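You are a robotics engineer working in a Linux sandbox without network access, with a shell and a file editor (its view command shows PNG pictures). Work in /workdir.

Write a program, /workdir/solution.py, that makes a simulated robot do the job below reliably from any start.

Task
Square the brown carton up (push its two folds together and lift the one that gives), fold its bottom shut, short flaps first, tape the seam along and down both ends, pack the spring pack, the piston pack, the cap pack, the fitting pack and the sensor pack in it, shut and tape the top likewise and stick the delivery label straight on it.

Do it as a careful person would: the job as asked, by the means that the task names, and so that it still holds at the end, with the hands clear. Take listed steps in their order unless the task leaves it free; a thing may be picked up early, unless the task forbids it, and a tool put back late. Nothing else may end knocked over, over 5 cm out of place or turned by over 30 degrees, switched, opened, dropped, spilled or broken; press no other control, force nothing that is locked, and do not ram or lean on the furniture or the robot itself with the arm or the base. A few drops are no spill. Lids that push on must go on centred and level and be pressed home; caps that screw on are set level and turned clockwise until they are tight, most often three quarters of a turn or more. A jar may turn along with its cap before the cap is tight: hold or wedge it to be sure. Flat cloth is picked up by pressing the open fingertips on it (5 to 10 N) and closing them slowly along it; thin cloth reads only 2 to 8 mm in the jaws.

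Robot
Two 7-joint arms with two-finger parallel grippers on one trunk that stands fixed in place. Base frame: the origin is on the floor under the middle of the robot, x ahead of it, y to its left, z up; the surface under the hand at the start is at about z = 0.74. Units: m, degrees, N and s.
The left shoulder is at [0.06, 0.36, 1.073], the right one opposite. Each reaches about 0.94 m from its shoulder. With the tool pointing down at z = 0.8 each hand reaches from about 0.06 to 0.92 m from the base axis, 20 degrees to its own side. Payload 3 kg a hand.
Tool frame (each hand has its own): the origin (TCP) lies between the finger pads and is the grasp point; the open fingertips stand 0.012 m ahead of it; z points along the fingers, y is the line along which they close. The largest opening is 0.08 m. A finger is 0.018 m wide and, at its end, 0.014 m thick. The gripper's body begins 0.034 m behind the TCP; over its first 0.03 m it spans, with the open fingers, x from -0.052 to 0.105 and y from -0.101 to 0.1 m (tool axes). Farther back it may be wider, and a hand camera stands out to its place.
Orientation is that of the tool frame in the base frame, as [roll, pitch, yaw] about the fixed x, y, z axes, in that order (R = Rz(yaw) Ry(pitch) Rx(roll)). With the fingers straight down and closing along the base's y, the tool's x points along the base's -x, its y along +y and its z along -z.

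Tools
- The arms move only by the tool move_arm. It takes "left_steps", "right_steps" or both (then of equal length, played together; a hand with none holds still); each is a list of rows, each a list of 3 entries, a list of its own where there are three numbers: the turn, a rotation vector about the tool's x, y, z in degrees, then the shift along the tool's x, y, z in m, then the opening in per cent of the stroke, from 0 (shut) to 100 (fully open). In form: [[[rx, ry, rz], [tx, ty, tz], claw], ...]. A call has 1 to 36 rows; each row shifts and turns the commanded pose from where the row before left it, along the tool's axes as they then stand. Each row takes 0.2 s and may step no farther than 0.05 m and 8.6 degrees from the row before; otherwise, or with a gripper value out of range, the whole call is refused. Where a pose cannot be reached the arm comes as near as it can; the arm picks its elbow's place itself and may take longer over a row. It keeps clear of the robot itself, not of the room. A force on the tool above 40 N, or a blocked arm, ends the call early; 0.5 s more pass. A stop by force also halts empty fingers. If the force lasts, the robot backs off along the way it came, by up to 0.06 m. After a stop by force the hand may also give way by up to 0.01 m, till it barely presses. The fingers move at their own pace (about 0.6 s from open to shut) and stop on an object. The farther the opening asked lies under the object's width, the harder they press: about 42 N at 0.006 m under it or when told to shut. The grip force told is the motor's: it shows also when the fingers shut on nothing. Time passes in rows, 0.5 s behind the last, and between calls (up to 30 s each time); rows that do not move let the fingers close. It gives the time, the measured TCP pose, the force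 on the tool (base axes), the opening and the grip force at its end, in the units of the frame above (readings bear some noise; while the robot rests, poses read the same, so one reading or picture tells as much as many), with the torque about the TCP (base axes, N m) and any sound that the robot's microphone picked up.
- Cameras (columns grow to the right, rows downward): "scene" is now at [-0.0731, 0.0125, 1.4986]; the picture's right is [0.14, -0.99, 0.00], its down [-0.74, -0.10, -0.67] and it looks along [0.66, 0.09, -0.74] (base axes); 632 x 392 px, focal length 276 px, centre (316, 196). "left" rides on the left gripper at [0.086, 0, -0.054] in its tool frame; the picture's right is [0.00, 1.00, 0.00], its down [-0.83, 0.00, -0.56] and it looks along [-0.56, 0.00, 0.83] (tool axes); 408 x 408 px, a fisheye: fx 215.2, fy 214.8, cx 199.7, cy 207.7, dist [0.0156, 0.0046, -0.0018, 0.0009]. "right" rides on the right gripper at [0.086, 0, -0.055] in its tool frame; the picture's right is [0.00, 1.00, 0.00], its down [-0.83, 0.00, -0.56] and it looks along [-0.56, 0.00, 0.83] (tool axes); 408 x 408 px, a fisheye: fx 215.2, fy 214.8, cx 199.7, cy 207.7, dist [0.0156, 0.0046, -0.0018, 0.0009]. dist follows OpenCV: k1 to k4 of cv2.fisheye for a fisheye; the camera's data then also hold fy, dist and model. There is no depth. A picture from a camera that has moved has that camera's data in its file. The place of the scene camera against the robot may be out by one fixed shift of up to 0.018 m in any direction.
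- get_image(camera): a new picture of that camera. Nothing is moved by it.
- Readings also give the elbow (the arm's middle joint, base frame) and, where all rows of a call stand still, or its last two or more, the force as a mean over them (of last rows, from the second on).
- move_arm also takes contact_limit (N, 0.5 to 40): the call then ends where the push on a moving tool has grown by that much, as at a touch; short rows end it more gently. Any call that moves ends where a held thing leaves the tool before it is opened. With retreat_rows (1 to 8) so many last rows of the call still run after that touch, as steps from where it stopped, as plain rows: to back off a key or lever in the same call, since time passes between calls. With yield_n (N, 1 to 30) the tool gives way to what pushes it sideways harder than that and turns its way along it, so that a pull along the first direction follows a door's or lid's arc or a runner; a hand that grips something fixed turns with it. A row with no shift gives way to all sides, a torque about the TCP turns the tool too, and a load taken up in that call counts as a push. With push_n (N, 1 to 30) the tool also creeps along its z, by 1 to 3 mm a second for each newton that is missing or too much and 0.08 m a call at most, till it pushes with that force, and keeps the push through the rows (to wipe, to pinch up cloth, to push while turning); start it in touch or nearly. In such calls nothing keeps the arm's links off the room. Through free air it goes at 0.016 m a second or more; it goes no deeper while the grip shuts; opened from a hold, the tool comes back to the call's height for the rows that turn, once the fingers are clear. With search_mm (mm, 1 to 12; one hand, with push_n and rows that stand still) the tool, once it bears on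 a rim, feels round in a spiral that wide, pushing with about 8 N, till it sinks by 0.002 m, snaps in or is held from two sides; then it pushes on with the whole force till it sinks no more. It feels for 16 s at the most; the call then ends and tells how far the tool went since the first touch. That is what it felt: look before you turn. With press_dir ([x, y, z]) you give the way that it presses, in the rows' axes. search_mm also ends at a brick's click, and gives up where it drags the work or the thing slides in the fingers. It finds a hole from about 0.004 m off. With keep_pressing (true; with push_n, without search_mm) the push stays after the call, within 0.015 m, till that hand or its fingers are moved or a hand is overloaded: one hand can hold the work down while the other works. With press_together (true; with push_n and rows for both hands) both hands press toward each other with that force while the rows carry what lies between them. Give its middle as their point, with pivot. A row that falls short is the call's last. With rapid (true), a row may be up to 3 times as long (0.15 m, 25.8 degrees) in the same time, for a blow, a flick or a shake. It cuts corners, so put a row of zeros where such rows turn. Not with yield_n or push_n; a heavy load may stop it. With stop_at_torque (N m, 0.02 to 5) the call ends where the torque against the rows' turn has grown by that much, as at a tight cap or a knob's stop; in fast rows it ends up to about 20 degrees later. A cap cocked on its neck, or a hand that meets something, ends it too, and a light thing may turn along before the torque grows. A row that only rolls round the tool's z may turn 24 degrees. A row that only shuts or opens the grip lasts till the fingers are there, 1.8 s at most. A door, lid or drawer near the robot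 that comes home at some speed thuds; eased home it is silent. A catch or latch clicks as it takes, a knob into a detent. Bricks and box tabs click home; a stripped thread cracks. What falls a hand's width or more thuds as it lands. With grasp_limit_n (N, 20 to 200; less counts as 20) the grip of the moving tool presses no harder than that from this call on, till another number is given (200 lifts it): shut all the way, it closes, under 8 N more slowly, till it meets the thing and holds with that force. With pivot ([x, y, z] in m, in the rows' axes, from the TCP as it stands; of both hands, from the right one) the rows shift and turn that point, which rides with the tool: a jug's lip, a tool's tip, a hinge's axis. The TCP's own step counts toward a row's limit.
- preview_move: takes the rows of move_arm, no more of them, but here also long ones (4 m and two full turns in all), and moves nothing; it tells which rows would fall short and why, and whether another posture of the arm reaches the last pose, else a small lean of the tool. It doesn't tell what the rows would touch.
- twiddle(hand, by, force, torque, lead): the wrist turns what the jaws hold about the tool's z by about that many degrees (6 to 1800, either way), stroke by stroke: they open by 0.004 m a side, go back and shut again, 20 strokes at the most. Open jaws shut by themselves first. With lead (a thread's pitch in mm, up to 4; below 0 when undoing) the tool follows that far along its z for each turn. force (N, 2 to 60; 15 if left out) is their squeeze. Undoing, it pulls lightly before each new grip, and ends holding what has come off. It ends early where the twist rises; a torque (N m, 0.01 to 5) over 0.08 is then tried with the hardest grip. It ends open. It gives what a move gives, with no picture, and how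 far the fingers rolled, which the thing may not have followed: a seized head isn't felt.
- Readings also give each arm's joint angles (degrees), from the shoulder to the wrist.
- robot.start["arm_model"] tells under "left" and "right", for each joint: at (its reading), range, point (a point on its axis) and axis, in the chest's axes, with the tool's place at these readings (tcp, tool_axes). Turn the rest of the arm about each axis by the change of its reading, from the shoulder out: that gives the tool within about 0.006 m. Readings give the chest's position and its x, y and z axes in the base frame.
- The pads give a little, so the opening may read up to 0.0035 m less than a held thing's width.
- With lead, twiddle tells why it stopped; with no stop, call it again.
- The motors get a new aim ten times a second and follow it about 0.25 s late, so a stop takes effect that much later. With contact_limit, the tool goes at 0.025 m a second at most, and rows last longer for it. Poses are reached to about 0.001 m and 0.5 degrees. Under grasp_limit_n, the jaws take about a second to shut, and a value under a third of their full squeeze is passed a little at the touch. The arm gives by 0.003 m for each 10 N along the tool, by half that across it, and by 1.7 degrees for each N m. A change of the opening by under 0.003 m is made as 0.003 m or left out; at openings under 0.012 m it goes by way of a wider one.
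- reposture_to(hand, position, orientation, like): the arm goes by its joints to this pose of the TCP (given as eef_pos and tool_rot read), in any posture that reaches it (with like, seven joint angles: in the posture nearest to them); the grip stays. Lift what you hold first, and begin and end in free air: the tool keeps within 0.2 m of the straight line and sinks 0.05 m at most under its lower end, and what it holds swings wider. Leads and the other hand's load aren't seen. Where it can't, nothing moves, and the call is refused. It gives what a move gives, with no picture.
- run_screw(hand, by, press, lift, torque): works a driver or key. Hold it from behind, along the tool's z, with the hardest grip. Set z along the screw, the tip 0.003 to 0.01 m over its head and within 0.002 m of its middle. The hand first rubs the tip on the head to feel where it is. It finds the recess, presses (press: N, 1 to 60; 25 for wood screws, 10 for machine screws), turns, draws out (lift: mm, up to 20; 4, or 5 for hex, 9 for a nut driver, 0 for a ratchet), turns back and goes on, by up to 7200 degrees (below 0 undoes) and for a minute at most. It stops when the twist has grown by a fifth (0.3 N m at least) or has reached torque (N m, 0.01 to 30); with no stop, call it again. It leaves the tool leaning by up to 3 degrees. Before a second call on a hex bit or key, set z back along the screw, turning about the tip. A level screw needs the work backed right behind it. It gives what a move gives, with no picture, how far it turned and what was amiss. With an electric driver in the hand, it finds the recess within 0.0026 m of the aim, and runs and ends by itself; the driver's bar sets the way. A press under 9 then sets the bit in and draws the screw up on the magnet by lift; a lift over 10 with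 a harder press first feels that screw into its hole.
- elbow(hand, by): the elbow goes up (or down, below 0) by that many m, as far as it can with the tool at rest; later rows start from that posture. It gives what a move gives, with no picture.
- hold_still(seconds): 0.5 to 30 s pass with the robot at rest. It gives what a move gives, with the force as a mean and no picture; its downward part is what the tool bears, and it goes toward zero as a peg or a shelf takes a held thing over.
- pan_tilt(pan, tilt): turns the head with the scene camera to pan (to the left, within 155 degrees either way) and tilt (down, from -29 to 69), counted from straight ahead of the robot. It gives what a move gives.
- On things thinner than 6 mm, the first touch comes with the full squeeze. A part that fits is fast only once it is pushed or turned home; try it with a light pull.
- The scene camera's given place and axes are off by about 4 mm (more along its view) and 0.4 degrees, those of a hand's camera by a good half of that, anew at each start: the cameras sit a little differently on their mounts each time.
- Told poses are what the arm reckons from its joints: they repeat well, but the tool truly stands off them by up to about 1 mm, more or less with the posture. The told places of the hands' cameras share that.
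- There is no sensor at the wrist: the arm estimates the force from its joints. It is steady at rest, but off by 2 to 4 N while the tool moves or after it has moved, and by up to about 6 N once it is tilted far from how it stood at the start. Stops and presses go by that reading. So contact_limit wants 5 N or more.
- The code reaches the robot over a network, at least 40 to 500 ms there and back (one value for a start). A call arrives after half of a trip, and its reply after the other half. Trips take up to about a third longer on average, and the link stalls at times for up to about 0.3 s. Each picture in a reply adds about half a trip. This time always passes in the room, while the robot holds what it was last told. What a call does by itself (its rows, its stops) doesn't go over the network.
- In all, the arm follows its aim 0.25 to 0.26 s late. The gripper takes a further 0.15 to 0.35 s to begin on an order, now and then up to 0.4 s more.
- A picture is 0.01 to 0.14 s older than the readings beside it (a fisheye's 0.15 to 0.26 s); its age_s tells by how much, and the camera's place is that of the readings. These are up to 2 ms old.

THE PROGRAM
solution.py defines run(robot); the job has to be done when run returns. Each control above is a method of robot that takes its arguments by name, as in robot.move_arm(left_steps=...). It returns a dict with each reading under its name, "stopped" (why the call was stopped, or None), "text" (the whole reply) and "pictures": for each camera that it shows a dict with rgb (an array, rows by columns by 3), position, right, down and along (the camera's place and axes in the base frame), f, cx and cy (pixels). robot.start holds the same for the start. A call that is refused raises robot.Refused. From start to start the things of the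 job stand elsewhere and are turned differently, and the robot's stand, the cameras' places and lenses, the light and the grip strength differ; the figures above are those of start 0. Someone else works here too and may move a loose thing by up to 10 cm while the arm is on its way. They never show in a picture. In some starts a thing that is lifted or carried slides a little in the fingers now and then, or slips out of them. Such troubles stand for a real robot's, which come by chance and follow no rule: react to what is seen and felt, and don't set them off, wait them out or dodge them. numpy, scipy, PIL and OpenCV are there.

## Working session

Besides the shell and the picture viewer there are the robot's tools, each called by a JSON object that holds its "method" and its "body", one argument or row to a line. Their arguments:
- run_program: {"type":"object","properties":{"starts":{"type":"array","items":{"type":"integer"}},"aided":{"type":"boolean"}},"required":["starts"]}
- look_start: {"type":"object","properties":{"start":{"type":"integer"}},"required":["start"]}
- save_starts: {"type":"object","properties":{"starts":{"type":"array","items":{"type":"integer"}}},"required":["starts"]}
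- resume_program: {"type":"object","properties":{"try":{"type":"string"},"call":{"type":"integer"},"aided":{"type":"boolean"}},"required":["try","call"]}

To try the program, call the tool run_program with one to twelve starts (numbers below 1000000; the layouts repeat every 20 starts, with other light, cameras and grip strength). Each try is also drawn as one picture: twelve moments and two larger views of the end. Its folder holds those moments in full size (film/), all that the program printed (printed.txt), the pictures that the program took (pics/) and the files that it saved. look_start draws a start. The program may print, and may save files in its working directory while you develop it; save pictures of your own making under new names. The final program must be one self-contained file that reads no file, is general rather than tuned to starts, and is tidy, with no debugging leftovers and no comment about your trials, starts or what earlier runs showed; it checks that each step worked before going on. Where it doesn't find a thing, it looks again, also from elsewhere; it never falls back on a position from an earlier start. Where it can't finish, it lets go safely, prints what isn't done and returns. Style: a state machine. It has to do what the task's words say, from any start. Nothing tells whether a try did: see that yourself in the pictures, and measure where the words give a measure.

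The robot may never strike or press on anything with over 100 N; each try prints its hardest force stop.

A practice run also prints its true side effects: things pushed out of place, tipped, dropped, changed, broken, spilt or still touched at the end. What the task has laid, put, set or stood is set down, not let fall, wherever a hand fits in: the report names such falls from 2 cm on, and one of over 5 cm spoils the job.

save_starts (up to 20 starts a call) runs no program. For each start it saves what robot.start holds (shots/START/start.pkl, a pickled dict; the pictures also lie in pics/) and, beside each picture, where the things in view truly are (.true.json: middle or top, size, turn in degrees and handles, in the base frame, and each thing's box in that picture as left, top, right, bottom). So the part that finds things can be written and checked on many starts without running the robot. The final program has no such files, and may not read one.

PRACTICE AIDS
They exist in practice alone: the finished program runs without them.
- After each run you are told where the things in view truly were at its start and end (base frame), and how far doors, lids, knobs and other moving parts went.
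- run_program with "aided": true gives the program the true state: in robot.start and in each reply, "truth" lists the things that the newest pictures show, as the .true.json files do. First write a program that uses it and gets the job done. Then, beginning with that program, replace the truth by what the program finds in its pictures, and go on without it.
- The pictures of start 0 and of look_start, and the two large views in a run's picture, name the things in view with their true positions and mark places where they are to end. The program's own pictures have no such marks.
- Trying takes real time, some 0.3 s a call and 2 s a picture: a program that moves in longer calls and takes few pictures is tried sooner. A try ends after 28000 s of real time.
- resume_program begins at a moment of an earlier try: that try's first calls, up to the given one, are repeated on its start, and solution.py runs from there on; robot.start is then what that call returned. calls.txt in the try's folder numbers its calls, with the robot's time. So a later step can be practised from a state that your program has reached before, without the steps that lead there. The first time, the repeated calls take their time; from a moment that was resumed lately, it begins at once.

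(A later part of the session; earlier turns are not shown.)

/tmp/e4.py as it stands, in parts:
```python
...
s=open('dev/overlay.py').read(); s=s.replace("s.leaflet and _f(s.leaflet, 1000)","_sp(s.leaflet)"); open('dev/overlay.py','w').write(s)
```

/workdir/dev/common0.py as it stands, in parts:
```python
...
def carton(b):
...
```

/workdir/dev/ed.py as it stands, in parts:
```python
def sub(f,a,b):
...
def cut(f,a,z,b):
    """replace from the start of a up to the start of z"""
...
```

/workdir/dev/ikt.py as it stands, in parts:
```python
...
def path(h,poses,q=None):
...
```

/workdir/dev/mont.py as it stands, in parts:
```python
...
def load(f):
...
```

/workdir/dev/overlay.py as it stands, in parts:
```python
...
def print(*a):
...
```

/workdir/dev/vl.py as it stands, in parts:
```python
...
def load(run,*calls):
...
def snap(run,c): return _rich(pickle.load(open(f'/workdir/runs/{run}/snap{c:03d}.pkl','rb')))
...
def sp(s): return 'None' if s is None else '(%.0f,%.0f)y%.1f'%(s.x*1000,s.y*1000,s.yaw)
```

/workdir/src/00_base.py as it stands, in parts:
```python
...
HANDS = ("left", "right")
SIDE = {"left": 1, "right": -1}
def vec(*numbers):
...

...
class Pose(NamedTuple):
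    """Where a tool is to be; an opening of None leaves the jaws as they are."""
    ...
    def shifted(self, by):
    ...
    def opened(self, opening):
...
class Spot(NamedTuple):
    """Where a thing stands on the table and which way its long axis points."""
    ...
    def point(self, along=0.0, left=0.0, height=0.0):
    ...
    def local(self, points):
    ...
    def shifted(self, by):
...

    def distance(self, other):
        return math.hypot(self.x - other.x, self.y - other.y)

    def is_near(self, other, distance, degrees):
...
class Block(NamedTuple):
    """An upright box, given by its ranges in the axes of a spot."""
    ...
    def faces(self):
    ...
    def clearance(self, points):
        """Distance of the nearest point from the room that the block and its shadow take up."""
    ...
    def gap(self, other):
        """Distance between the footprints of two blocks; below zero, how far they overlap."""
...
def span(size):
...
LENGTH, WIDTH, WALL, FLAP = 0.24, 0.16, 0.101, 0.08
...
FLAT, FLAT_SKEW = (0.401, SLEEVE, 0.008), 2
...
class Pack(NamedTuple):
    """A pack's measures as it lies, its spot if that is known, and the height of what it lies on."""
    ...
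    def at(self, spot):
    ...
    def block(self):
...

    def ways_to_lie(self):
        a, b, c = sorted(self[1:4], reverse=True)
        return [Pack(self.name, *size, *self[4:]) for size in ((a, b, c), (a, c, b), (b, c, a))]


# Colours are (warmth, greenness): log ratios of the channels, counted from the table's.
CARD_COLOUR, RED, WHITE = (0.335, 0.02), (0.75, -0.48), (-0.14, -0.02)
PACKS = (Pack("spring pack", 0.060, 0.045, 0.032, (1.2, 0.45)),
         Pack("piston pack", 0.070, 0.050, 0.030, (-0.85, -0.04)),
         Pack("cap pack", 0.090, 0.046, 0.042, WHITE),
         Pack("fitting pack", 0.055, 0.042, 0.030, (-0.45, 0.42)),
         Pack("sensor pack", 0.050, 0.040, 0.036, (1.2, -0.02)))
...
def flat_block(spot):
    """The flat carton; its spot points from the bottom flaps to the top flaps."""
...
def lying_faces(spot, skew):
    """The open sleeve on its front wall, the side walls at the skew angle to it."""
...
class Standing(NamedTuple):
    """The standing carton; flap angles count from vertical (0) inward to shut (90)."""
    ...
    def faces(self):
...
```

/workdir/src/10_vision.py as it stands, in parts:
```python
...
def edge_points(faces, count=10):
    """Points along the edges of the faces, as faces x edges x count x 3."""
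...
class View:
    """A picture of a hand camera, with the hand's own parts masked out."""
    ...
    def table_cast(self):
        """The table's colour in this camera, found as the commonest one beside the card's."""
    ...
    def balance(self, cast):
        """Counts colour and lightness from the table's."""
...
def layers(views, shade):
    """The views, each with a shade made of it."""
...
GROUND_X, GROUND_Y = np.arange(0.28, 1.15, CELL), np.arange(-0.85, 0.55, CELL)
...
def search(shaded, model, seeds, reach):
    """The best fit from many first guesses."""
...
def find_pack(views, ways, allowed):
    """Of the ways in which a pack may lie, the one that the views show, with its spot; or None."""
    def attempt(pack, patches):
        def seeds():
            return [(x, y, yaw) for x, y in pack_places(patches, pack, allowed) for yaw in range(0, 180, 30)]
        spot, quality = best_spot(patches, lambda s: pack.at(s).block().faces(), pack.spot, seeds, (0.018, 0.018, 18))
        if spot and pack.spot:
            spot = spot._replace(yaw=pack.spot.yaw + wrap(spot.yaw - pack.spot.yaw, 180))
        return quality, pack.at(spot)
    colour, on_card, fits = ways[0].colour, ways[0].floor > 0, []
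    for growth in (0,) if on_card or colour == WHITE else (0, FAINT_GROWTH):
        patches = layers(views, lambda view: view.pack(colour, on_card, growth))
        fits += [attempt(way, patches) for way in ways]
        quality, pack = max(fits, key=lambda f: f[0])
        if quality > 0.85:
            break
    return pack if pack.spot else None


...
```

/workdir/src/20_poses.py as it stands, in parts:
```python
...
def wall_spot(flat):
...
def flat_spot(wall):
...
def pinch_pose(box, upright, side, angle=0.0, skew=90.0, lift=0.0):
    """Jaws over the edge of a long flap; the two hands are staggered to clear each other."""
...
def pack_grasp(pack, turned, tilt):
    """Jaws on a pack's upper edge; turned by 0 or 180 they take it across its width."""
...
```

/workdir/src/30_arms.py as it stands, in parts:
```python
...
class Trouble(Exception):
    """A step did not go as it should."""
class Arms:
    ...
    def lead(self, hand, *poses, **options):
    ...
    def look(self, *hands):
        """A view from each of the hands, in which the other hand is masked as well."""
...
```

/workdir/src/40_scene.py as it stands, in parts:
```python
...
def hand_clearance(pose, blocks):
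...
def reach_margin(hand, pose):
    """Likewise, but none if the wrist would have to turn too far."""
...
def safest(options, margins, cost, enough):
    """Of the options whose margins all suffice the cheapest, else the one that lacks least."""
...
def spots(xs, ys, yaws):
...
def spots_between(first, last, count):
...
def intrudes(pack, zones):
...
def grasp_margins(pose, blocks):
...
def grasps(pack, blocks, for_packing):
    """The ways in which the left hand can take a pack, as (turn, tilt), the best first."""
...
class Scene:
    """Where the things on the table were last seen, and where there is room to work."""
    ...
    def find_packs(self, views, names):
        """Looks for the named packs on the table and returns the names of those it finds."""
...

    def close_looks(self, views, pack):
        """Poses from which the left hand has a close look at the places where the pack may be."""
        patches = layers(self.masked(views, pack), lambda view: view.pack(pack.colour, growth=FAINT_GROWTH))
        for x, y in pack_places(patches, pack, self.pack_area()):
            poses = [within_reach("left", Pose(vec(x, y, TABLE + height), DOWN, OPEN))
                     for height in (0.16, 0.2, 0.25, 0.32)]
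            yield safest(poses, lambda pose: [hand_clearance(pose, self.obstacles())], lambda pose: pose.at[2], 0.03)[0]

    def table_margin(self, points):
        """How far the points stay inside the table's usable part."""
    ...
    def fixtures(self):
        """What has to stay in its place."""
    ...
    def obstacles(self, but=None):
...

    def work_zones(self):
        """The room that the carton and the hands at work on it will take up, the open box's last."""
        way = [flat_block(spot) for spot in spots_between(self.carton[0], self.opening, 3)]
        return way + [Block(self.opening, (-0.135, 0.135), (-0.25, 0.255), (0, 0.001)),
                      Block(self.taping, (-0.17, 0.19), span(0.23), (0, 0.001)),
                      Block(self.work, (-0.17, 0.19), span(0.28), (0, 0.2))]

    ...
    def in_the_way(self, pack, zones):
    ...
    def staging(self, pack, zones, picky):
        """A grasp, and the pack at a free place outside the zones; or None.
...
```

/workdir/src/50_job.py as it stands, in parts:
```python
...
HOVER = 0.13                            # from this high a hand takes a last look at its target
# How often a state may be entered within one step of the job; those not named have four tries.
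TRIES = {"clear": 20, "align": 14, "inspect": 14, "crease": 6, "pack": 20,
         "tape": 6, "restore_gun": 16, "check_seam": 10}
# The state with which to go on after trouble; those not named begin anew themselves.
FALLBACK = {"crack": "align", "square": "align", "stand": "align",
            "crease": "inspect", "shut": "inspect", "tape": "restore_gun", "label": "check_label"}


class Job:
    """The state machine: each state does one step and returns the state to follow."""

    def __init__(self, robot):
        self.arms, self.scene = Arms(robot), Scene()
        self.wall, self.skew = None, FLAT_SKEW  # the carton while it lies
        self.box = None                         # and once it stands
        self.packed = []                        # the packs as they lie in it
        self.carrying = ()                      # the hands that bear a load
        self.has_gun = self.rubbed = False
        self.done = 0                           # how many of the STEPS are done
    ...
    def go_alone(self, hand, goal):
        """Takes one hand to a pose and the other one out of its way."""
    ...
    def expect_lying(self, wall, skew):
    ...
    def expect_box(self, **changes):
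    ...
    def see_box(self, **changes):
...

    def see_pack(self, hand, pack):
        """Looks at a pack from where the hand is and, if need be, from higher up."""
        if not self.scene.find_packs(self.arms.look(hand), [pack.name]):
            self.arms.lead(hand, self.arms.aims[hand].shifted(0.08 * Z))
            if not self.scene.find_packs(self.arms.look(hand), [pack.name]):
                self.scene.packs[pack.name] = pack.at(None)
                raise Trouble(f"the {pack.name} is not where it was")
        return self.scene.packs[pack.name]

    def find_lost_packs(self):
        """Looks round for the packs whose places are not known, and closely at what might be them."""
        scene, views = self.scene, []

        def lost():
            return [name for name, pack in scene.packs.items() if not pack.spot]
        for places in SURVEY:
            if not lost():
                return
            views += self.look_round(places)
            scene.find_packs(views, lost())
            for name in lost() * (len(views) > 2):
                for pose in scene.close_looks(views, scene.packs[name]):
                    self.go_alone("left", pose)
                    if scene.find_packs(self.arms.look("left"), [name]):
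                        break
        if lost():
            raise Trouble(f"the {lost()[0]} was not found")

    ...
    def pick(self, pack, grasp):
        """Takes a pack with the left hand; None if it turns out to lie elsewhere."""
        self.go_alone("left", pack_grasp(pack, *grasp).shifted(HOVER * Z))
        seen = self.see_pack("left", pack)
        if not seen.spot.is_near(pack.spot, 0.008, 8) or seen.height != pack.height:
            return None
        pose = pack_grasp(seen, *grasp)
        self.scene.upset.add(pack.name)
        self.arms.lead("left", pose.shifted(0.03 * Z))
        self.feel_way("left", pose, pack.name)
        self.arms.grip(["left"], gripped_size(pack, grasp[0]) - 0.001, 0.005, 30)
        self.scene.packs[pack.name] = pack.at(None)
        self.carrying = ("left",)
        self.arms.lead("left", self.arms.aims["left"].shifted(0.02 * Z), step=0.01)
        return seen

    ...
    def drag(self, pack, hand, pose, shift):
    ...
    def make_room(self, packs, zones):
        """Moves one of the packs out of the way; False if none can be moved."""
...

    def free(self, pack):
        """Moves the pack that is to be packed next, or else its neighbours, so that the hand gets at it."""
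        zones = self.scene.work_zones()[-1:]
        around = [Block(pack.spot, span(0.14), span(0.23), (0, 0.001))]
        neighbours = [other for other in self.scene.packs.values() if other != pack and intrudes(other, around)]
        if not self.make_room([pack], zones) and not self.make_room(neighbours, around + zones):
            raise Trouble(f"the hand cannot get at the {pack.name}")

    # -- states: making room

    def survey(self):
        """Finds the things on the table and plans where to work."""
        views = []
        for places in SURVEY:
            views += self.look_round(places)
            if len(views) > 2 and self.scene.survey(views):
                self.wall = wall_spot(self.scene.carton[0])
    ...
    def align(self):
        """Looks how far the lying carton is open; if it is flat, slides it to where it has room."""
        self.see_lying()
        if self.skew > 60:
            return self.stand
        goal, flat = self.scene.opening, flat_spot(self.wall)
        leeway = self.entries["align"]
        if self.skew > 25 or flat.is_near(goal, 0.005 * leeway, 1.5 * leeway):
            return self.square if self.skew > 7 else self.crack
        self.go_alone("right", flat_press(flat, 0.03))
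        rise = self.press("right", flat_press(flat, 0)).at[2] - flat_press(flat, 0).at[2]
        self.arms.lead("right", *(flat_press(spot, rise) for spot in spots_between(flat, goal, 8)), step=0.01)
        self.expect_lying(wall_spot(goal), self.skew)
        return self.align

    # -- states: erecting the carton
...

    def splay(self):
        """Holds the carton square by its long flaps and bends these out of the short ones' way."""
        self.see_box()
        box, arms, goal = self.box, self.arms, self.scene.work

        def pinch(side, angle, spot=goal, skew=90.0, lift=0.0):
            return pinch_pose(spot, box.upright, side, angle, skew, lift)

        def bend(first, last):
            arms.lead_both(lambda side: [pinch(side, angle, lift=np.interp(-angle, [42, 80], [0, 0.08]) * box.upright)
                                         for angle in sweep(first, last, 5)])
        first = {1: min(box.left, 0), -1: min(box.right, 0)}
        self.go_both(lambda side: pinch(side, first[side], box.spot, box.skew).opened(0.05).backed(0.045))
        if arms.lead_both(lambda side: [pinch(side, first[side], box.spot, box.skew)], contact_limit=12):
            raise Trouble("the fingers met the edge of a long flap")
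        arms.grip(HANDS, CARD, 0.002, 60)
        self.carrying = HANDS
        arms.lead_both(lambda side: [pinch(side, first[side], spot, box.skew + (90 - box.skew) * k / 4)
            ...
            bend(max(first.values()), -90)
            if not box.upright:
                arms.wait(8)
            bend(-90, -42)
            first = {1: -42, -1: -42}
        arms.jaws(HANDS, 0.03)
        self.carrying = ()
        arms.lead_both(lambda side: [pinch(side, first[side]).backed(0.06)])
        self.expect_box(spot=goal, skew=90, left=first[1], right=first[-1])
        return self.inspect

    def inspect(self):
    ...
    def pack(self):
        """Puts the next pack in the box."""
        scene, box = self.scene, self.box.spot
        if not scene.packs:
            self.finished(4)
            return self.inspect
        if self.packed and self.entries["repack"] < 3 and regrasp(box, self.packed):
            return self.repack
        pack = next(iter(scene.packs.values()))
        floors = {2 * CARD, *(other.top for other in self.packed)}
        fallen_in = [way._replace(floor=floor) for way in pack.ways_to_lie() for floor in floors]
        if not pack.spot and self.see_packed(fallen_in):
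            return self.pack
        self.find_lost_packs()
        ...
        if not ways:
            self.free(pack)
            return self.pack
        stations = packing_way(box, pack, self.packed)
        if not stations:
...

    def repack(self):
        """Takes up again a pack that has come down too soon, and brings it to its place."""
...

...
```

```bash
cd /workdir && cat > /tmp/a.py <<'E'
exec(open('/workdir/dev/vl.py').read())
import json,os
d='/workdir/runs/082_start202/pics/'
def view(n):
    j=json.load(open(d+n+'.json')); rgb=cv2.imread(d+n+'.png')[...,::-1].copy()
    return j,rgb
j,rgb=view('323_left'); print(j)
for f in sorted(os.listdir(d)):
    if f.endswith('left.json') and int(f[:3])>=319:
        j=json.load(open(d+f)); print(f[:3], np.round(j['position'],3), np.round(j['along'],2), np.round(j['right'],2))
E
python3 /tmp/a.py; python3 dev/mont.py /tmp/m.jpg 1 4 runs/082_start202/pics/{319,323,332,335,339,342,345,355}_left.png
```

```text
{'position': [0.586, 0.1399, 0.9821], 'right': [0.9074, -0.4202, -0.004], 'down': [-0.4102, -0.8879, 0.2084], 'along': [-0.0911, -0.1875, -0.978], 'f': 215.2, 'cx': 199.7, 'cy': 207.7, 'fy': 214.8, 'dist': [0.0156, 0.0046, -0.0018, 0.0009], 'model': 'fisheye', 'age_s': 0.212}
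319 [0.427 0.001 1.152] [ 0.56 -0.65 -0.51] [0.76 0.64 0.01]
323 [0.586 0.14  0.982] [-0.09 -0.19 -0.98] [ 0.91 -0.42 -0.  ]
332 [0.477 0.13  0.953] [ 0.51 -0.24 -0.83] [0.42 0.91 0.  ]
335 [0.579 0.143 0.995] [-0.08 -0.2  -0.98] [ 0.91 -0.41  0.01]
339 [0.478 0.128 0.954] [ 0.51 -0.23 -0.83] [0.41 0.91 0.  ]
342 [0.581 0.143 0.995] [-0.09 -0.19 -0.98] [ 0.9  -0.44 -0.  ]
345 [0.478 0.13  0.954] [ 0.51 -0.24 -0.83] [0.43 0.9  0.  ]
355 [0.483 0.126 0.953] [ 0.51 -0.24 -0.83] [0.43 0.9  0.01]
358 [0.582 0.141 0.982] [-0.09 -0.19 -0.98] [ 0.91 -0.41 -0.  ]
368 [0.476 0.13  0.954] [ 0.51 -0.24 -0.83] [ 0.43  0.9  -0.  ]
378 [0.482 0.127 0.953] [ 0.51 -0.24 -0.83] [0.43 0.9  0.  ]
381 [0.583 0.142 0.982] [-0.09 -0.19 -0.98] [ 0.91 -0.42  0.  ]
391 [0.477 0.13  0.954] [ 0.5  -0.24 -0.83] [ 0.43  0.9  -0.  ]
394 [0.579 0.144 0.995] [-0.09 -0.2  -0.98] [ 0.91 -0.42  0.  ]
397 [0.477 0.129 0.954] [ 0.51 -0.23 -0.83] [0.42 0.91 0.01]
408 [0.482 0.127 0.953] [ 0.51 -0.24 -0.83] [ 0.42  0.91 -0.  ]
411 [0.583 0.141 0.982] [-0.09 -0.19 -0.98] [ 0.91 -0.41 -0.01]
420 [0.476 0.126 0.953] [ 0.52 -0.23 -0.83] [0.41 0.91 0.01]
423 [0.58  0.142 0.994] [-0.1  -0.19 -0.98] [ 0.9  -0.44 -0.  ]
426 [0.478 0.128 0.953] [ 0.51 -0.23 -0.83] [0.42 0.91 0.  ]
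430 [0.578 0.142 0.995] [-0.08 -0.19 -0.98] [ 0.91 -0.41  0.01]
433 [0.477 0.128 0.954] [ 0.5  -0.23 -0.83] [ 0.42  0.91 -0.  ]
436 [0.579 0.142 0.995] [-0.08 -0.19 -0.98] [ 0.91 -0.42  0.01]
439 [0.478 0.128 0.954] [ 0.5  -0.24 -0.83] [ 0.42  0.91 -0.  ]
```

View /tmp/m.jpg

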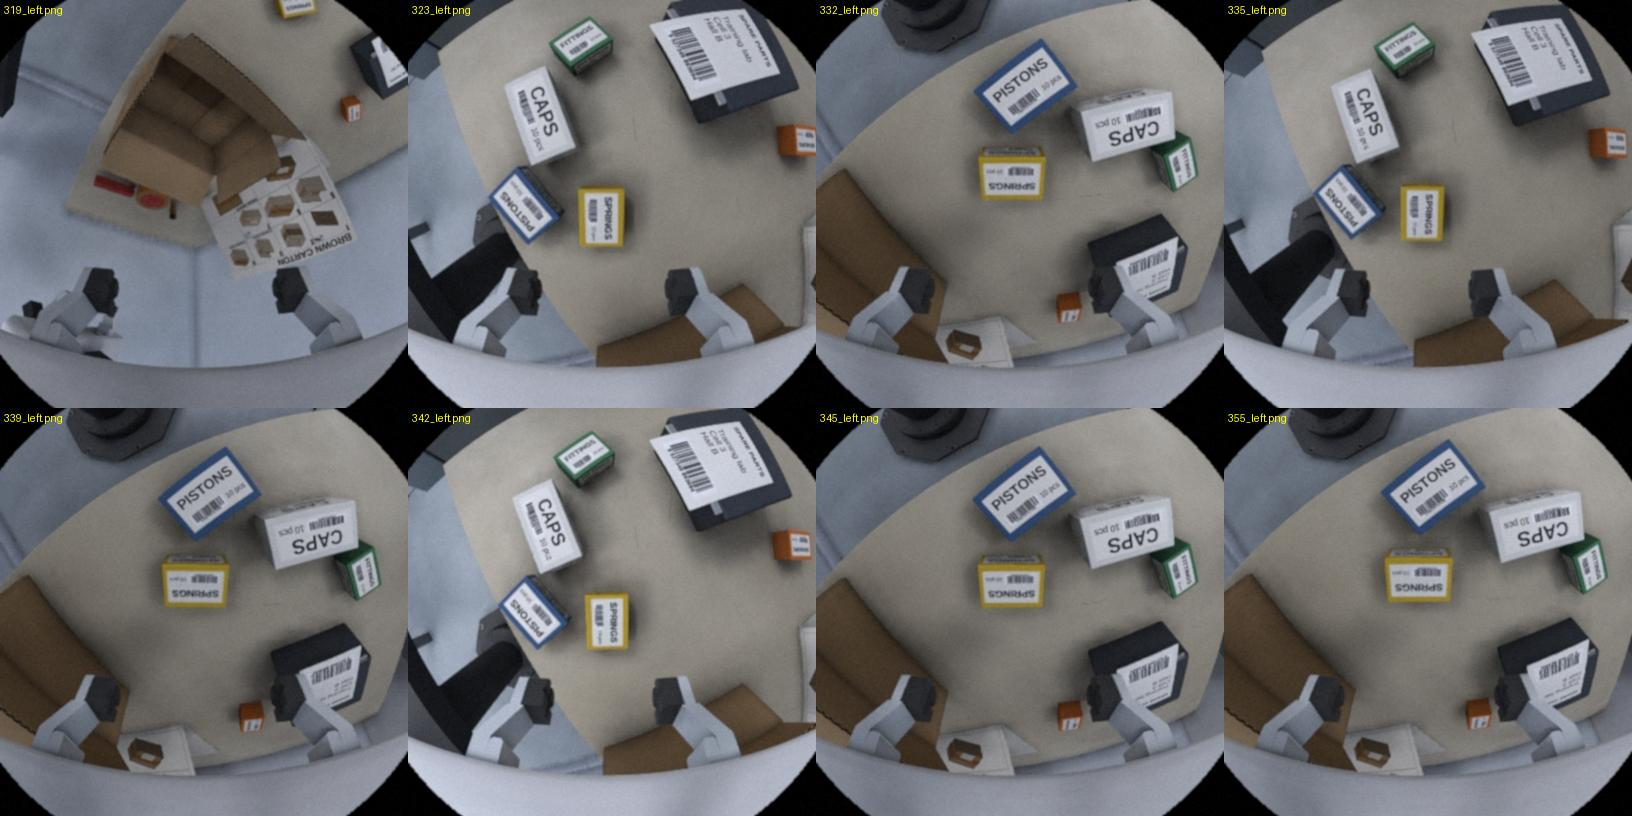

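```bash
cd /workdir && cat > dev/pv.py <<'E'
exec(open('/workdir/dev/vl.py').read())
import json,os
CAM=np.column_stack([[0,1,0],[-.83,0,-.56],[-.56,0,.83]]).astype(float); CAM/=np.linalg.norm(CAM,axis=0)
def pview(run,n,opening=0.063,cast=None):
    d=f'/workdir/runs/{run}/pics/'; j=json.load(open(d+n+'.json')); j['rgb']=cv2.imread(d+n+'.png')[...,::-1].copy()
    A=np.column_stack([j[k] for k in ('right','down','along')])@CAM.T
    v=View(j,Pose(vec(*j['position'])-A@vec(.086,0,-.054),A,opening))
    return v.balance(cast or v.table_cast())
E
cat > /tmp/a.py <<'E'
exec(open('/workdir/dev/pv.py').read())
run='082_start202'
fs=sorted(f[:-5] for f in os.listdir(f'/workdir/runs/{run}/pics') if f.endswith('left.json'))
print(fs[:30])
cast=None
v=pview(run,fs[1],.08); cast=v.table_cast(); 
d=f'/workdir/runs/{run}/pics/'
def raw(n,o):
    j=json.load(open(d+n+'.json')); j['rgb']=cv2.imread(d+n+'.png')[...,::-1].copy()
    A=np.column_stack([j[k] for k in ('right','down','along')])@CAM.T
    return View(j,Pose(vec(*j['position'])-A@vec(.086,0,-.054),A,o))
cast=raw(fs[1],.08).table_cast(); print(cast)
area=np.ones((len(GROUND_X),len(GROUND_Y)))
for n in ['323','332','335','339','342','345','355','358','368']:
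    v=pview(run,n+'_left',.07,cast); out=n
    for way in PACKS[0].at(Spot(.559,.089,-115)).ways_to_lie():
        patches=layers([v],lambda w:w.pack(way.colour,False,0))
        vals,q=search(patches,lambda *a:way.at(Spot(*a)).block().faces(),[way.spot],(.018,.018,18))
        out+='  h%.0f %s q%.2f'%(way.height*1000,sp(Spot(*vals)),q)
    for p in PACKS[1:3]:
        r=find_pack([v],[p],area); out+=' | %s %s'%(p.name[:3],sp(r and r.spot))
    print(out)
E
python3 /tmp/a.py; grep -E "SEE (spring|piston|cap)|====" runs/083_start202/log.txt | head -60
```

```text
['000_left', '003_left', '008_left', '013_left', '025_left', '029_left', '041_left', '045_left', '048_left', '061_left', '064_left', '068_left', '076_left', '080_left', '088_left', '092_left', '097_left', '107_left', '118_left', '131_left', '144_left', '155_left', '170_left', '182_left', '193_left', '213_left', '222_left', '272_left', '290_left', '305_left']
(np.float32(0.06941825), np.float32(0.011528136))
323  h32 (556,92)y-114.8 q1.00  h45 (563,92)y-115.4 q0.63  h60 (563,94)y-116.0 q0.66 | pis (481,137)y105.0 | cap None
332  h32 (559,87)y-114.3 q0.99  h45 (556,89)y-114.2 q1.00  h60 (546,89)y-114.6 q0.48 | pis (487,134)y103.9 | cap None
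335  h32 (556,93)y-114.5 q1.00  h45 (551,97)y-114.4 q0.63  h60 (563,95)y-115.7 q0.65 | pis (481,137)y104.7 | cap None
339  h32 (559,87)y-115.4 q0.99  h45 (556,89)y-115.8 q1.00  h60 (547,89)y-114.0 q0.48 | pis (487,134)y104.0 | cap (791,242)y90.7
342  h32 (556,93)y-115.0 q1.00  h45 (551,97)y-114.6 q0.60  h60 (554,99)y-114.1 q0.58 | pis (481,137)y105.1 | cap None
345  h32 (560,87)y-114.7 q0.99  h45 (556,89)y-114.8 q0.98  h60 (547,89)y-114.6 q0.47 | pis (487,134)y104.2 | cap None
355  h32 (558,86)y-114.5 q0.99  h45 (555,88)y-114.9 q1.00  h60 (551,95)y-116.6 q0.50 | pis (487,134)y104.1 | cap None
358  h32 (554,91)y-115.2 q1.00  h45 (561,91)y-115.4 q0.64  h60 (561,94)y-116.4 q0.64 | pis (480,137)y104.9 | cap None
368  h32 (559,86)y-116.0 q0.99  h45 (555,88)y-116.0 q0.97  h60 (549,96)y-115.8 q0.50 | pis (487,134)y103.8 | cap None
==== survey (call 0, real 0 s)
   SEE spring pack (500,-7)y95.2 0.032
   SEE piston pack (495,165)y103.8 0.03
   SEE cap pack (633,176)y85.4 0.042
==== clear (call 8, real 65 s)
   SEE spring pack (497,-1)y95.4 0.032
   SEE spring pack (557,92)y65.1 0.032
==== clear (call 21, real 110 s)
==== clear (call 34, real 139 s)
==== clear (call 37, real 149 s)
==== clear (call 50, real 177 s)
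   SEE cap pack (633,176)y85.7 0.042
==== clear (call 60, real 201 s)
   SEE cap pack (662,117)y87.2 0.042
==== clear (call 63, real 210 s)
==== align (call 63, real 210 s)
==== align (call 72, real 231 s)
==== align (call 81, real 251 s)
==== crack (call 85, real 259 s)
==== align (call 92, real 291 s)
==== square (call 96, real 298 s)
==== align (call 102, real 334 s)
==== stand (call 106, real 342 s)
==== splay (call 112, real 372 s)
==== inspect (call 125, real 431 s)
==== crease (call 130, real 446 s)
==== inspect (call 136, real 465 s)
==== crease (call 140, real 474 s)
==== inspect (call 146, real 496 s)
==== shut (call 150, real 506 s)
==== tape (call 168, real 570 s)
==== check_seam (call 212, real 812 s)
==== turn_over (call 225, real 850 s)
==== splay (call 243, real 937 s)
==== inspect (call 255, real 989 s)
==== pack (call 260, real 999 s)
   SEE spring pack (557,91)y65.1 0.032
   SEE spring pack (525,-194)y90.5 0.032
==== pack (call 276, real 1048 s)
   SEE piston pack (493,169)y104.3 0.03
   SEE spring pack (493,-196)y94.3 0.032
   SEE piston pack (547,-194)y90.0 0.03
==== pack (call 291, real 1103 s)
   SEE cap pack (658,121)y87.6 0.042
   SEE spring pack (483,-196)y93.2 0.032
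   SEE piston pack (538,-195)y88.3 0.03
   SEE cap pack (597,-194)y90.3 0.042
==== pack (call 306, real 1160 s)
==== pack (call 321, real 1206 s)
==== pack (call 333, real 1237 s)
```

```bash
cd /workdir
cat > /tmp/e.py <<'E'
import sys; sys.path.insert(0,'dev'); from ed import *
sub('base','''    def ways_to_lie(self):
        a, b, c = sorted(self[1:4], reverse=True)
        return [Pack(self.name, *size, *self[4:]) for size in ((a, b, c), (a, c, b), (b, c, a))]
''','''    def ways_to_lie(self):
        """The pack on each of its faces, the present one first."""
        a, b, c = sorted(self[1:4], reverse=True)
        sizes = sorted(((a, b, c), (a, c, b), (b, c, a)), key=lambda size: size != self[1:4])
        return [Pack(self.name, *size, *self[4:]) for size in sizes]
''')
sub('vision','''    """Of the ways in which a pack may lie, the one that the views show, with its spot; or None."""
''','''    """Of the ways in which a pack may lie, the one that the views show, with its spot; or None.

    Seen aslant, two ways can look alike; then the first one is taken.
    """
''')
sub('vision','''        quality, pack = max(fits, key=lambda f: f[0])
        if quality > 0.85:''','''        quality, pack = max(fits, key=lambda f: f[0] + 0.05 * (f[1].height == ways[0].height))
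        if quality > 0.85:''')
cut('job','    def see_pack(self, hand, pack):','    def find_lost_packs','''    def see_pack(self, hand, pack):
        """Looks at a pack and its neighbours from where the hand is and, if need be, from higher up."""
        scene = self.scene
        for rise in (0.0, 0.08):
            self.arms.lead(hand, self.arms.aims[hand].shifted(rise * Z))
            views = self.arms.look(hand)
            if scene.find_packs(views, [pack.name]):
                scene.find_neighbours(views, scene.packs[pack.name])
                return scene.packs[pack.name]
        scene.packs[pack.name] = pack.at(None)
        scene.upset.add(pack.name)
        raise Trouble(f"the {pack.name} is not where it was")

''')
E
cat dev/ed.py; grep -n "carton\[0\]\|self.carton\|scene.carton" src/*.py; ./lg 083_start211 40 85 | cut -c1-220
```

```text
def sub(f,a,b):
    f='/workdir/src/'+{'base':'00_base','vision':'10_vision','poses':'20_poses','arms':'30_arms','scene':'40_scene','job':'50_job'}[f]+'.py'
    s=open(f).read(); assert s.count(a)==1,(f,a,s.count(a)); open(f,'w').write(s.replace(a,b))
def cut(f,a,z,b):
    """replace from the start of a up to the start of z"""
    f='/workdir/src/'+{'base':'00_base','vision':'10_vision','poses':'20_poses','arms':'30_arms','scene':'40_scene','job':'50_job'}[f]+'.py'
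    s=open(f).read(); assert s.count(a)==1,(f,a,s.count(a)); i=s.index(a); j=s.index(z,i+1) if z else len(s); open(f,'w').write(s[:i]+b+s[j:])
src/40_scene.py:149:        self.carton = None                                  # its spot and its faces
src/40_scene.py:160:        self.carton = flat, flat_block(flat).faces()
src/40_scene.py:172:        if bounds(*self.carton).height[1] > 2 * FLAT[2]:
src/40_scene.py:173:            solids.append(self.carton[1])
src/40_scene.py:225:        return packs + [bounds(*self.carton)] + self.fixtures()
src/40_scene.py:229:        fixtures, now = self.fixtures(), self.carton[0]
src/40_scene.py:276:        way = [flat_block(spot) for spot in spots_between(self.carton[0], self.opening, 3)]
src/40_scene.py:355:        yield hand_clearance(pose, [wall, bounds(*self.carton)] + leaflet_blocks(self.leaflet))
src/50_job.py:121:                self.scene.carton = spot, faces(spot, *values)
src/50_job.py:127:        self.scene.carton = wall, lying_faces(wall, skew)
src/50_job.py:136:        self.scene.carton = self.box.spot, self.box.faces()
src/50_job.py:255:                self.wall = wall_spot(self.scene.carton[0])
# /workdir/runs/083_start211
40 83s make_room>restage:1873 L(579,210,779) o44.9/27N STOP row 1 (left hand): touchi cap=(580,207,761)y-67
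41 85s restage>jaws:1873 L(580,210,779)
42 86s make_room>restage:1873 L(580,210,909)
 SEE cap pack (579,209)y113.2 0.042
==== clear (call 44, real 178 s)
45 93s go_both>travel:1873 L(500,260,1100) R(779,-122,906)
 SEE fitting pack (821,-120)y79.7 0.03
48 96s drag>press:1873 R(780,-120,791)
49 98s drag>press:1873 R(779,-120,776) miss8/0 STOP row 1 (right hand): touch
50 99s drag>press:1873 R(781,-119,776)F(0,-0,6) miss3/1
51 101s make_room>drag:1873 R(746,-119,776)F(2,-0,5) miss3/1 C=(642,-218,742)y-77 fitting=(785,-119,755)y-100
52 102s make_room>drag:1873 R(744,-120,902)
 SEE fitting pack (788,-119)y79.3 0.03
==== clear (call 54, real 201 s)
==== align (call 54, real 203 s)
55 109s go_both>travel:1879 L(539,-137,1140) R(584,-338,1141)
 SEE carton (645,-220)y13.7 (0.3) q0.96
59 115s go_both>travel:1886 L(500,260,1100) R(663,-298,790)
60 116s press:1887 R(663,-299,776)
61 117s press:1887 R(662,-299,766) miss13/0 q(2,38,3,113,-4,29,-5) STOP row 1 (right hand): touch
62 118s press:1887 R(664,-298,766)F(-3,-1,6) miss3/0
63 121s :1888 R(592,-295,766)F(3,0,7) miss4/0 
==== align (call 63, real 227 s)
64 125s go_both>travel:1879 L(503,-112,1140) R(502,-318,1140)
     C=(591,-213,742)y-85
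 SEE carton (593,-216)y5.5 (0.3) q0.96
68 131s go_both>travel:1886 L(499,260,1101) R(601,-295,790)
69 132s press:1887 R(601,-295,776)
70 133s press:1887 R(601,-295,766) miss12/0 q(6,32,1,126,-1,22,2) STOP row 1 (right hand): touch
71 134s press:1887 R(602,-295,766)F(-2,-0,8) miss3/0
72 136s :1888 R(592,-295,766)F(4,-1,7) miss4/0 C=(587,-212,742)y-88 
==== align (call 72, real 251 s)
73 140s go_both>travel:1879 L(502,-112,1139) R(503,-318,1140)
 SEE carton (588,-215)y3.0 (0.4) q0.94
==== crack (call 76, real 261 s)
77 146s go_both>travel:1900 L(581,-79,779) R(602,-511,780)
78 148s :1901 L(581,-79,754) R(602,-511,755)
79 150s :1904 L(584,-74,754)F(-3,24,8) miss11/1 R(600,-492,757)F(3,-30,1) miss15/1 q(3,36,-15,123,20,24,-119) C=(590,-203,742)y-88
80 151s :1904 L(584,-74,754)F(-3,25,8) miss11/1 R(601,-491,768)F(5,-28,1) miss14/1 q(4,34,-16,123,19,25,-118) C_left_wall=7 C_back_wall=173
81 159s :1904 L(581,-86,754) R(602,-506,785) C=(589,-215,742)y-87 C_left_wall=12 C_back_wall=168
82 160s :1904 L(581,-86,754) R(602,-512,778)
83 162s :1905 L(581,-80,754)
==== align (call 83, real 298 s)
84 165s go_both>travel:1879 L(496,-116,1140) R(507,-324,1140)
```

```bash
cd /workdir && cat >> /tmp/e.py <<'E'
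sub('scene','''        self.carton = flat, flat_block(flat).faces()
''','''        self.carton = wall_spot(flat), lying_faces(wall_spot(flat), FLAT_SKEW)
''')
sub('scene','fixtures, now = self.fixtures(), self.carton[0]','fixtures, now = self.fixtures(), flat_spot(self.carton[0])')
sub('scene','spots_between(self.carton[0], self.opening, 3)','spots_between(flat_spot(self.carton[0]), self.opening, 3)')
sub('job','self.wall = wall_spot(self.scene.carton[0])','self.wall = self.scene.carton[0]')
sub('job','''        self.expect_lying(wall_spot(goal), self.skew)
        return self.align
''','''        self.expect_lying(wall_spot(goal), self.skew)
        return self.clear
''')
sub('scene','''    def close_looks(self, views, pack):''','''    def find_neighbours(self, views, pack):
        """Looks whether the packs round this one still lie where they did."""
        self.find_packs(views, [other.name for other in self.packs.values()
                                if other != pack and other.spot and other.spot.distance(pack.spot) < 0.2])

    def close_looks(self, views, pack):''')
sub('job','''        """Takes a pack with the left hand; None if it turns out to lie elsewhere."""
        self.go_alone("left", pack_grasp(pack, *grasp).shifted(HOVER * Z))
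        seen = self.see_pack("left", pack)
        if not seen.spot.is_near(pack.spot, 0.008, 8) or seen.height != pack.height:
            return None
        pose = pack_grasp(seen, *grasp)
''','''        """Takes a pack with the left hand; None if it or its neighbours turn out to lie otherwise."""
        self.go_alone("left", pack_grasp(pack, *grasp).shifted(HOVER * Z))
        seen = self.see_pack("left", pack)
        pose = pack_grasp(seen, *grasp)
        if (not seen.spot.is_near(pack.spot, 0.008, 8) or seen.height != pack.height
                or hand_clearance(pose, self.scene.obstacles(pack.name)) < -0.002):
            return None
''')
E
python3 /tmp/e.py && cat > /tmp/a.py <<'E'
exec(open('/workdir/dev/vl.py').read())
for c in (63,72):
    d=snap('083_start211',c); s=Scene(); vars(s).update(d['scene'])
    zones=s.work_zones(); t=time.time()
    packs=[p for p in s.packs.values() if s.in_the_way(p,zones)]
    print(c,sp(s.carton[0]),sp(s.opening),sp(s.work),[(p.name,sp(p.spot)) for p in packs])
    for p in packs:
        print(' grasps',grasps(p,s.obstacles(p.name),False))
        print(' stage',s.staging(p,zones,True))
        r=s.drag(p); print(' drag',r and (r[0],r[2]), time.time()-t)
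    print(sp(s.leaflet))
E
python3 /tmp/a.py
```

```text
63 (590,-215)y0.0 (590,-295)y0.0 (580,-180)y0.0 [('fitting pack', '(788,-119)y79.3')]
 grasps []
 stage None
 drag ('right', array([-0.027, -0.022,  0.   ])) 1.9172232151031494
(891,-354)y4.0
72 (590,-215)y0.0 (590,-295)y0.0 (580,-180)y0.0 [('fitting pack', '(788,-119)y79.3')]
 grasps []
 stage None
 drag ('right', array([-0.027, -0.022,  0.   ])) 3.4325008392333984
(891,-354)y4.0
```

```bash
cd /workdir && cat dev/mc.py; cat > /tmp/a.py <<'E'
exec(open('/workdir/dev/vl.py').read())
d=snap('083_start211',72); s=Scene(); vars(s).update(d['scene'])
for k in range(5):
    zones=s.work_zones()
    packs=[p for p in s.packs.values() if s.in_the_way(p,zones)]
    if not packs: break
    p=packs[0]
    print(sp(p.spot),' grasps',grasps(p,s.obstacles(p.name),False), [(g,[round(x,3) for x in grasp_margins(pack_grasp(p,*g),s.obstacles(p.name))]) for g in itertools.product((0,90,180,270),(40,-20))])
    r=s.staging(p,zones,True)
    if r: print('stage',r); s.packs[p.name]=r[1]; continue
    r=s.drag(p); print(' drag',r and (r[0],r[2]))
    if not r: break
    s.packs[p.name]=p.shifted(r[2])
E
python3 /tmp/a.py
```

```text
import sys
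__name__='x'
exec(open('/workdir/dev/o.py').read().split('def margins')[0])
class Sim(Job):
    def __init__(s,sc,rng,pm): s.scene=sc; s.rng=rng; s.log=[]; s.pm=pm
    def noisy(s,p): return p.at(Spot(*(vec(*p.spot)+s.rng.normal(0,1,3)*vec(.001,.001,.7))))
    def bump(s,pack):
        if s.pm and s.rng.random()<s.pm:
            for _ in range(50):
                q=pack.shifted(heading(s.rng.uniform(0,360))*s.rng.uniform(.04,.1)); q=q.at(q.spot._replace(yaw=q.spot.yaw+s.rng.uniform(-25,25)))
                if s.scene.table_margin(q.block().rim())>.015 and min(b.gap(q.block()) for b in s.scene.obstacles(pack.name) if b.height[0]<.05)>.008:
                    s.scene.packs[pack.name]=q; s.pm=0; s.log.append('!'+pack.name[:3]); return True
    def restage(s,pack,grasp,moved):
        if s.bump(pack): return
        s.scene.packs[pack.name]=s.noisy(moved); s.log.append(pack.name[:3])
    def drag(s,pack,hand,pose,shift): s.scene.packs[pack.name]=s.noisy(pack.shifted(shift)); s.log.append('d'+pack.name[:3])
def trial(k,seed,pm):
    rng=np.random.default_rng(seed*20+k); sc=scene(k); j=Sim(sc,rng,pm); t=time.time()
    sc.packs={n:j.noisy(p) for n,p in sc.packs.items()}; sc.label=Spot(*(vec(*sc.label)+rng.normal(0,1,3)*vec(.0015,.0015,1)))
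    sc.opening,sc.work,sc.taping=sc.opening_spot(),sc.work_spot(),sc.taping_spot()
    for n in range(20):
        zones=sc.work_zones()
        if not j.make_room([p for p in sc.packs.values() if sc.in_the_way(p,zones)],zones): break
    left=[p.name[:3]+('Z' if intrudes(p,zones) else 'U') for p in sc.packs.values() if sc.in_the_way(p,zones)]
    j.log.append('|')
    b=Standing(sc.work.shifted(rng.normal(0,.003,3)),True,92,-42,-42,0,0); sc.carton=b.spot,b.faces(); res='ok'
    for n in range(20):
        if not sc.packs: break
        pack=next(iter(sc.packs.values()))
        if grasps(pack,sc.obstacles(pack.name),True):
            if not j.bump(pack): del sc.packs[pack.name]
        else:
            try: j.free(pack)
            except Trouble: res='FAIL '+pack.name; break
    else: res='LOOP'
    print(k,seed,' '.join(j.log),left or '',res,'%.0fs'%(time.time()-t),flush=True)
    return sc
if len(sys.argv)>1:
    for seed in eval(sys.argv[1]):
        for k in (eval(sys.argv[3]) if len(sys.argv)>3 else range(20)): trial(k,seed,float(sys.argv[2]))
(788,-119)y79.3  grasps [] [((0, 40), [-0.147, np.float64(0.005)]), ((0, -20), [-0.059, np.float64(-0.026)]), ((90, 40), [-0.221, np.float64(-0.029)]), ((90, -20), [-0.026, np.float64(-0.012)]), ((180, 40), [-0.049, np.float64(0.001)]), ((180, -20), [-1.0, np.float64(0.003)]), ((270, 40), [0.004, np.float64(-0.015)]), ((270, -20), [-0.148, np.float64(-0.011)])]
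 drag ('right', array([-0.027, -0.022,  0.   ]))
(761,-142)y79.3  grasps [(270, 40)] [((0, 40), [-0.142, np.float64(0.002)]), ((0, -20), [-0.047, np.float64(-0.012)]), ((90, 40), [-0.209, np.float64(-0.014)]), ((90, -20), [-0.018, np.float64(0.009)]), ((180, 40), [-0.035, np.float64(0.002)]), ((180, -20), [-1.0, np.float64(0.002)]), ((270, 40), [0.012, np.float64(0.008)]), ((270, -20), [-0.137, np.float64(0.003)])]
stage ((270, 40), Pack(name='fitting pack', length=0.055, width=0.042, height=0.03, colour=(-0.45, 0.42), spot=Spot(x=np.float64(0.7400000000000003), y=np.float64(0.19), yaw=np.float64(79.31029422223473)), floor=0.0))
```

```bash
cd /workdir && cat > /tmp/e.py <<'E'
import sys; sys.path.insert(0,'dev'); from ed import *
sub('base','''    def distance(self, other):
        return math.hypot''','''    def carried(self, start, goal):
        """Where this spot gets to when it rides on a thing that goes from start to goal."""
        x, y, _ = goal.point(*start.local(self.point()))
        return Spot(x, y, self.yaw + goal.yaw - start.yaw)

    def distance(self, other):
        return math.hypot''')
sub('job','''TRIES = {"clear": 20, "align": 14, "inspect": 14, "crease": 6, "pack": 20,''','''TRIES = {"clear": 24, "align": 14, "inspect": 20, "crease": 6, "pack": 24,''')
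cut('job','FALLBACK = {','\n\nclass Job','''FALLBACK = {"crack": "align", "square": "align", "stand": "align",
            "crease": "inspect", "shut": "inspect", "pack": "inspect", "repack": "inspect", "give_way": "inspect",
            "tape": "restore_gun", "label": "check_label"}
''')
cut('job','    def free(self, pack):','    # -- states: making room','''    def free(self, pack):
        """Moves a pack, or else one of its neighbours, so that the hand gets at it; False if none can be moved."""
        zones = self.scene.work_zones()[-1:]
        around = [Block(pack.spot, span(0.14), span(0.23), (0, 0.001))]
        neighbours = [other for other in self.scene.packs.values() if other != pack and intrudes(other, around)]
        return self.make_room([pack], zones) or self.make_room(neighbours, around + zones)

''')
sub('job','''    def splay(self):
        """Holds the carton square by its long flaps and bends these out of the short ones' way."""
        self.see_box()
        box, arms, goal = self.box, self.arms, self.scene.work
''','''    def splay(self):
        """Squares the open carton at its place of work and bends the long flaps out of the short ones' way."""
        self.lead_by_flaps(self.scene.work)
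        return self.inspect

    def lead_by_flaps(self, goal):
        """Takes the open carton by its long flaps, slides it to a spot and leaves it square, these flaps splayed."""
        self.see_box()
        box, arms = self.box, self.arms
''')
sub('job','''        self.expect_box(spot=goal, skew=90, left=first[1], right=first[-1])
        return self.inspect
''','''        self.expect_box(spot=goal, skew=90, left=first[1], right=first[-1])
        self.packed = [pack.at(pack.spot.carried(box.spot, goal)) for pack in self.packed]
''')
sub('job','''            self.free(pack)
            return self.pack
''','''            return self.pack if self.free(pack) else self.give_way
''')
sub('job','''    def repack(self):''','''    def give_way(self):
        """Slides the box away from a pack that the hand cannot get at, and puts that pack in the open."""
        scene, name = self.scene, next(iter(self.scene.packs))
        self.lead_by_flaps(scene.refuge(scene.packs[name]))
        for _ in range(4):
            if not scene.in_the_way(scene.packs[name], scene.work_zones()[-1:]) or not self.free(scene.packs[name]):
                break
        return self.splay

    def repack(self):''')
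sub('scene','''    def work_zones(self):''','''    def refuge(self, pack):
        """Where the open box can stand aside, so that the hand gets at a pack close to it."""
        fixtures = self.fixtures()
        packs = [other.block() for other in self.packs.values() if other.spot and other != pack]

        def margins(box):
            yield self.table_margin(box.point()[None]) - 0.085
            yield clearance(edge_points(Standing(box, True, left=-45, right=-45).faces()), fixtures + packs) - 0.005
            for hand in HANDS:
                pose = pinch_pose(box, True, SIDE[hand], -42)
                yield reach_margin(hand, pose)
                yield hand_clearance(pose.opened(0.05), fixtures)

        def cost(box):
            walls = Block(box, span(LENGTH), span(WIDTH), (0, WALL))
            return 0.2 * box.distance(self.work) - min(walls.gap(pack.block()), 0.2)
        options = spots(np.arange(0.5, 0.7, 0.02), np.arange(-0.34, 0.0, 0.02), (0,))
        return safest(options, margins, cost, 0.015)[0]

    def work_zones(self):''')
E
python3 /tmp/e.py && ./lg 083_start202 300 345 | cut -c1-220; cat > /tmp/a.py <<'E'
exec(open('/workdir/dev/vl.py').read())
for run,c in (('083_start211',326),('083_start202',333)):
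    d=snap(run,c); s=Scene(); vars(s).update(d['scene']); print(d['state'],[(p.name,sp(p.spot)) for p in s.packs.values()], sp(s.work),sp(s.gun),sp(s.leaflet))
    p=next(iter(s.packs.values())); t=time.time(); r=s.refuge(p); print('refuge',sp(r),time.time()-t)
    b=Standing(r,True,90,-42,-42); s.carton=r,b.faces()
    for k in range(4):
        zones=s.work_zones()[-1:]; p=s.packs[p.name]
        if not s.in_the_way(p,zones): print('free'); break
        r=s.staging(p,zones,True)
        if r: print('stage',r[0],sp(r[1].spot)); s.packs[p.name]=r[1]; continue
        r=s.drag(p); print(' drag',r and (r[0],r[2]))
        if not r: break
        s.packs[p.name]=p.shifted(r[2])
E
python3 /tmp/a.py
```

```text
# /workdir/runs/083_start202
300 630s stow:2268 L(595,-194,826) o44.8/28N cap=(595,-195,807)y89t1
301 633s stow:2268 L(596,-194,786) o44.8/28N C=(584,-261,792)y179t90 spring=(486,-196,763)y90 piston=(533,-196,762)y-90 cap=(596,-195,768)y89t1
302 634s stow>jaws:2268 L(596,-194,786) C=(580,-262,792)y179t90 spring=(482,-197,763)y90 piston=(529,-196,762)y-90 cap=(593,-196,765)y89
303 637s stow:2268 L(594,-193,940) miss2/0 piston=(532,-196,762)y-89
304 638s go_both>travel:2268 L(580,-151,991) R(500,-500,1101)
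 SEE spring pack (483,-196)y93.2 0.032
 SEE piston pack (538,-195)y88.3 0.03
 SEE cap pack (597,-194)y90.3 0.042
==== pack (call 306, real 1160 s)
307 647s go_both>travel:2265 L(597,269,898) R(500,-500,1100)
308 648s go_both>travel:2265 L(597,268,898) R(500,-500,1100)
 SEE fitting pack (598,273)y16.8 0.03
311 650s pick:2265 L(597,274,797)
312 652s pick>feel_way:2265 L(597,273,767)
313 654s grip>jaws:2265 L(597,273,767) o41.8/29N fitting=(599,273,755)y17
314 655s pick:2265 L(597,273,787)F(2,0,-3) o41.8/28N fitting=(599,273,774)y17
315 661s go>travel:2267 L(573,26,967) miss159/88 q(28,16,4,116,9,44,-2) STOP row 24 (left hand): the held thing left the tool fitting=(601,-6,755)y130
!!!! Trouble in state pack: row 24 (left hand): the held thing left the tool
317 662s release>jaws:1696 L(573,26,967)
318 663s release:1696 L(573,31,996) R(499,-500,1100)
319 666s go>travel:1696 L(500,260,1099)
320 667s go>travel:1696 R(499,-500,1100)
321 668s go>travel:1696 L(499,260,1099)
==== pack (call 321, real 1206 s)
322 672s go_both>travel:2253 L(580,-153,990) q(37,30,6,94,20,44,119) R(500,-500,1100)
 SEE fitting pack None None
325 677s look_round>travel:2255 L(570,120,1101) R(570,-280,1100)
 SEE fitting pack (601,-11)y130.2 0.03
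!!!! Trouble in state pack: the hand cannot get at the fitting pack
330 682s release:1696 L(570,120,1101) R(570,-280,1100)
331 683s go>travel:1696 L(500,260,1099)
332 686s go>travel:1696 R(500,-501,1100)
333 687s go>travel:1696 L(501,260,1099)
==== pack (call 333, real 1237 s)
!!!! HALT the hand cannot get at the fitting pack
!!!! halted
!!!! real 1241 s
pack [('fitting pack', '(755,-106)y79.8'), ('sensor pack', '(642,114)y92.4')] (580,-180)y0.0 (646,-627)y5.6 (891,-354)y4.0
refuge (560,-340)y0.0 0.1288926601409912
 drag ('left', array([-0.035,  0.   ,  0.   ]))
stage (180, 22) (560,50)y79.8
free
pack [('fitting pack', '(601,-11)y130.2'), ('sensor pack', '(840,76)y-19.7')] (580,-180)y0.0 (643,-527)y5.5 (847,-280)y1.0
refuge (580,-340)y0.0 0.06590914726257324
stage (0, 0) (600,70)y160.2
free
```

```bash
cd /workdir
./build resume=083_start211:326 trouble=3 halt="name=='crease'"
```

```text
['align', 'check_label', 'check_seam', 'clear', 'crack', 'crease', 'give_way', 'inspect', 'label', 'pack', 'repack', 'restore_gun', 'shut', 'splay', 'square', 'stand', 'survey', 'tape', 'turn_over']
```

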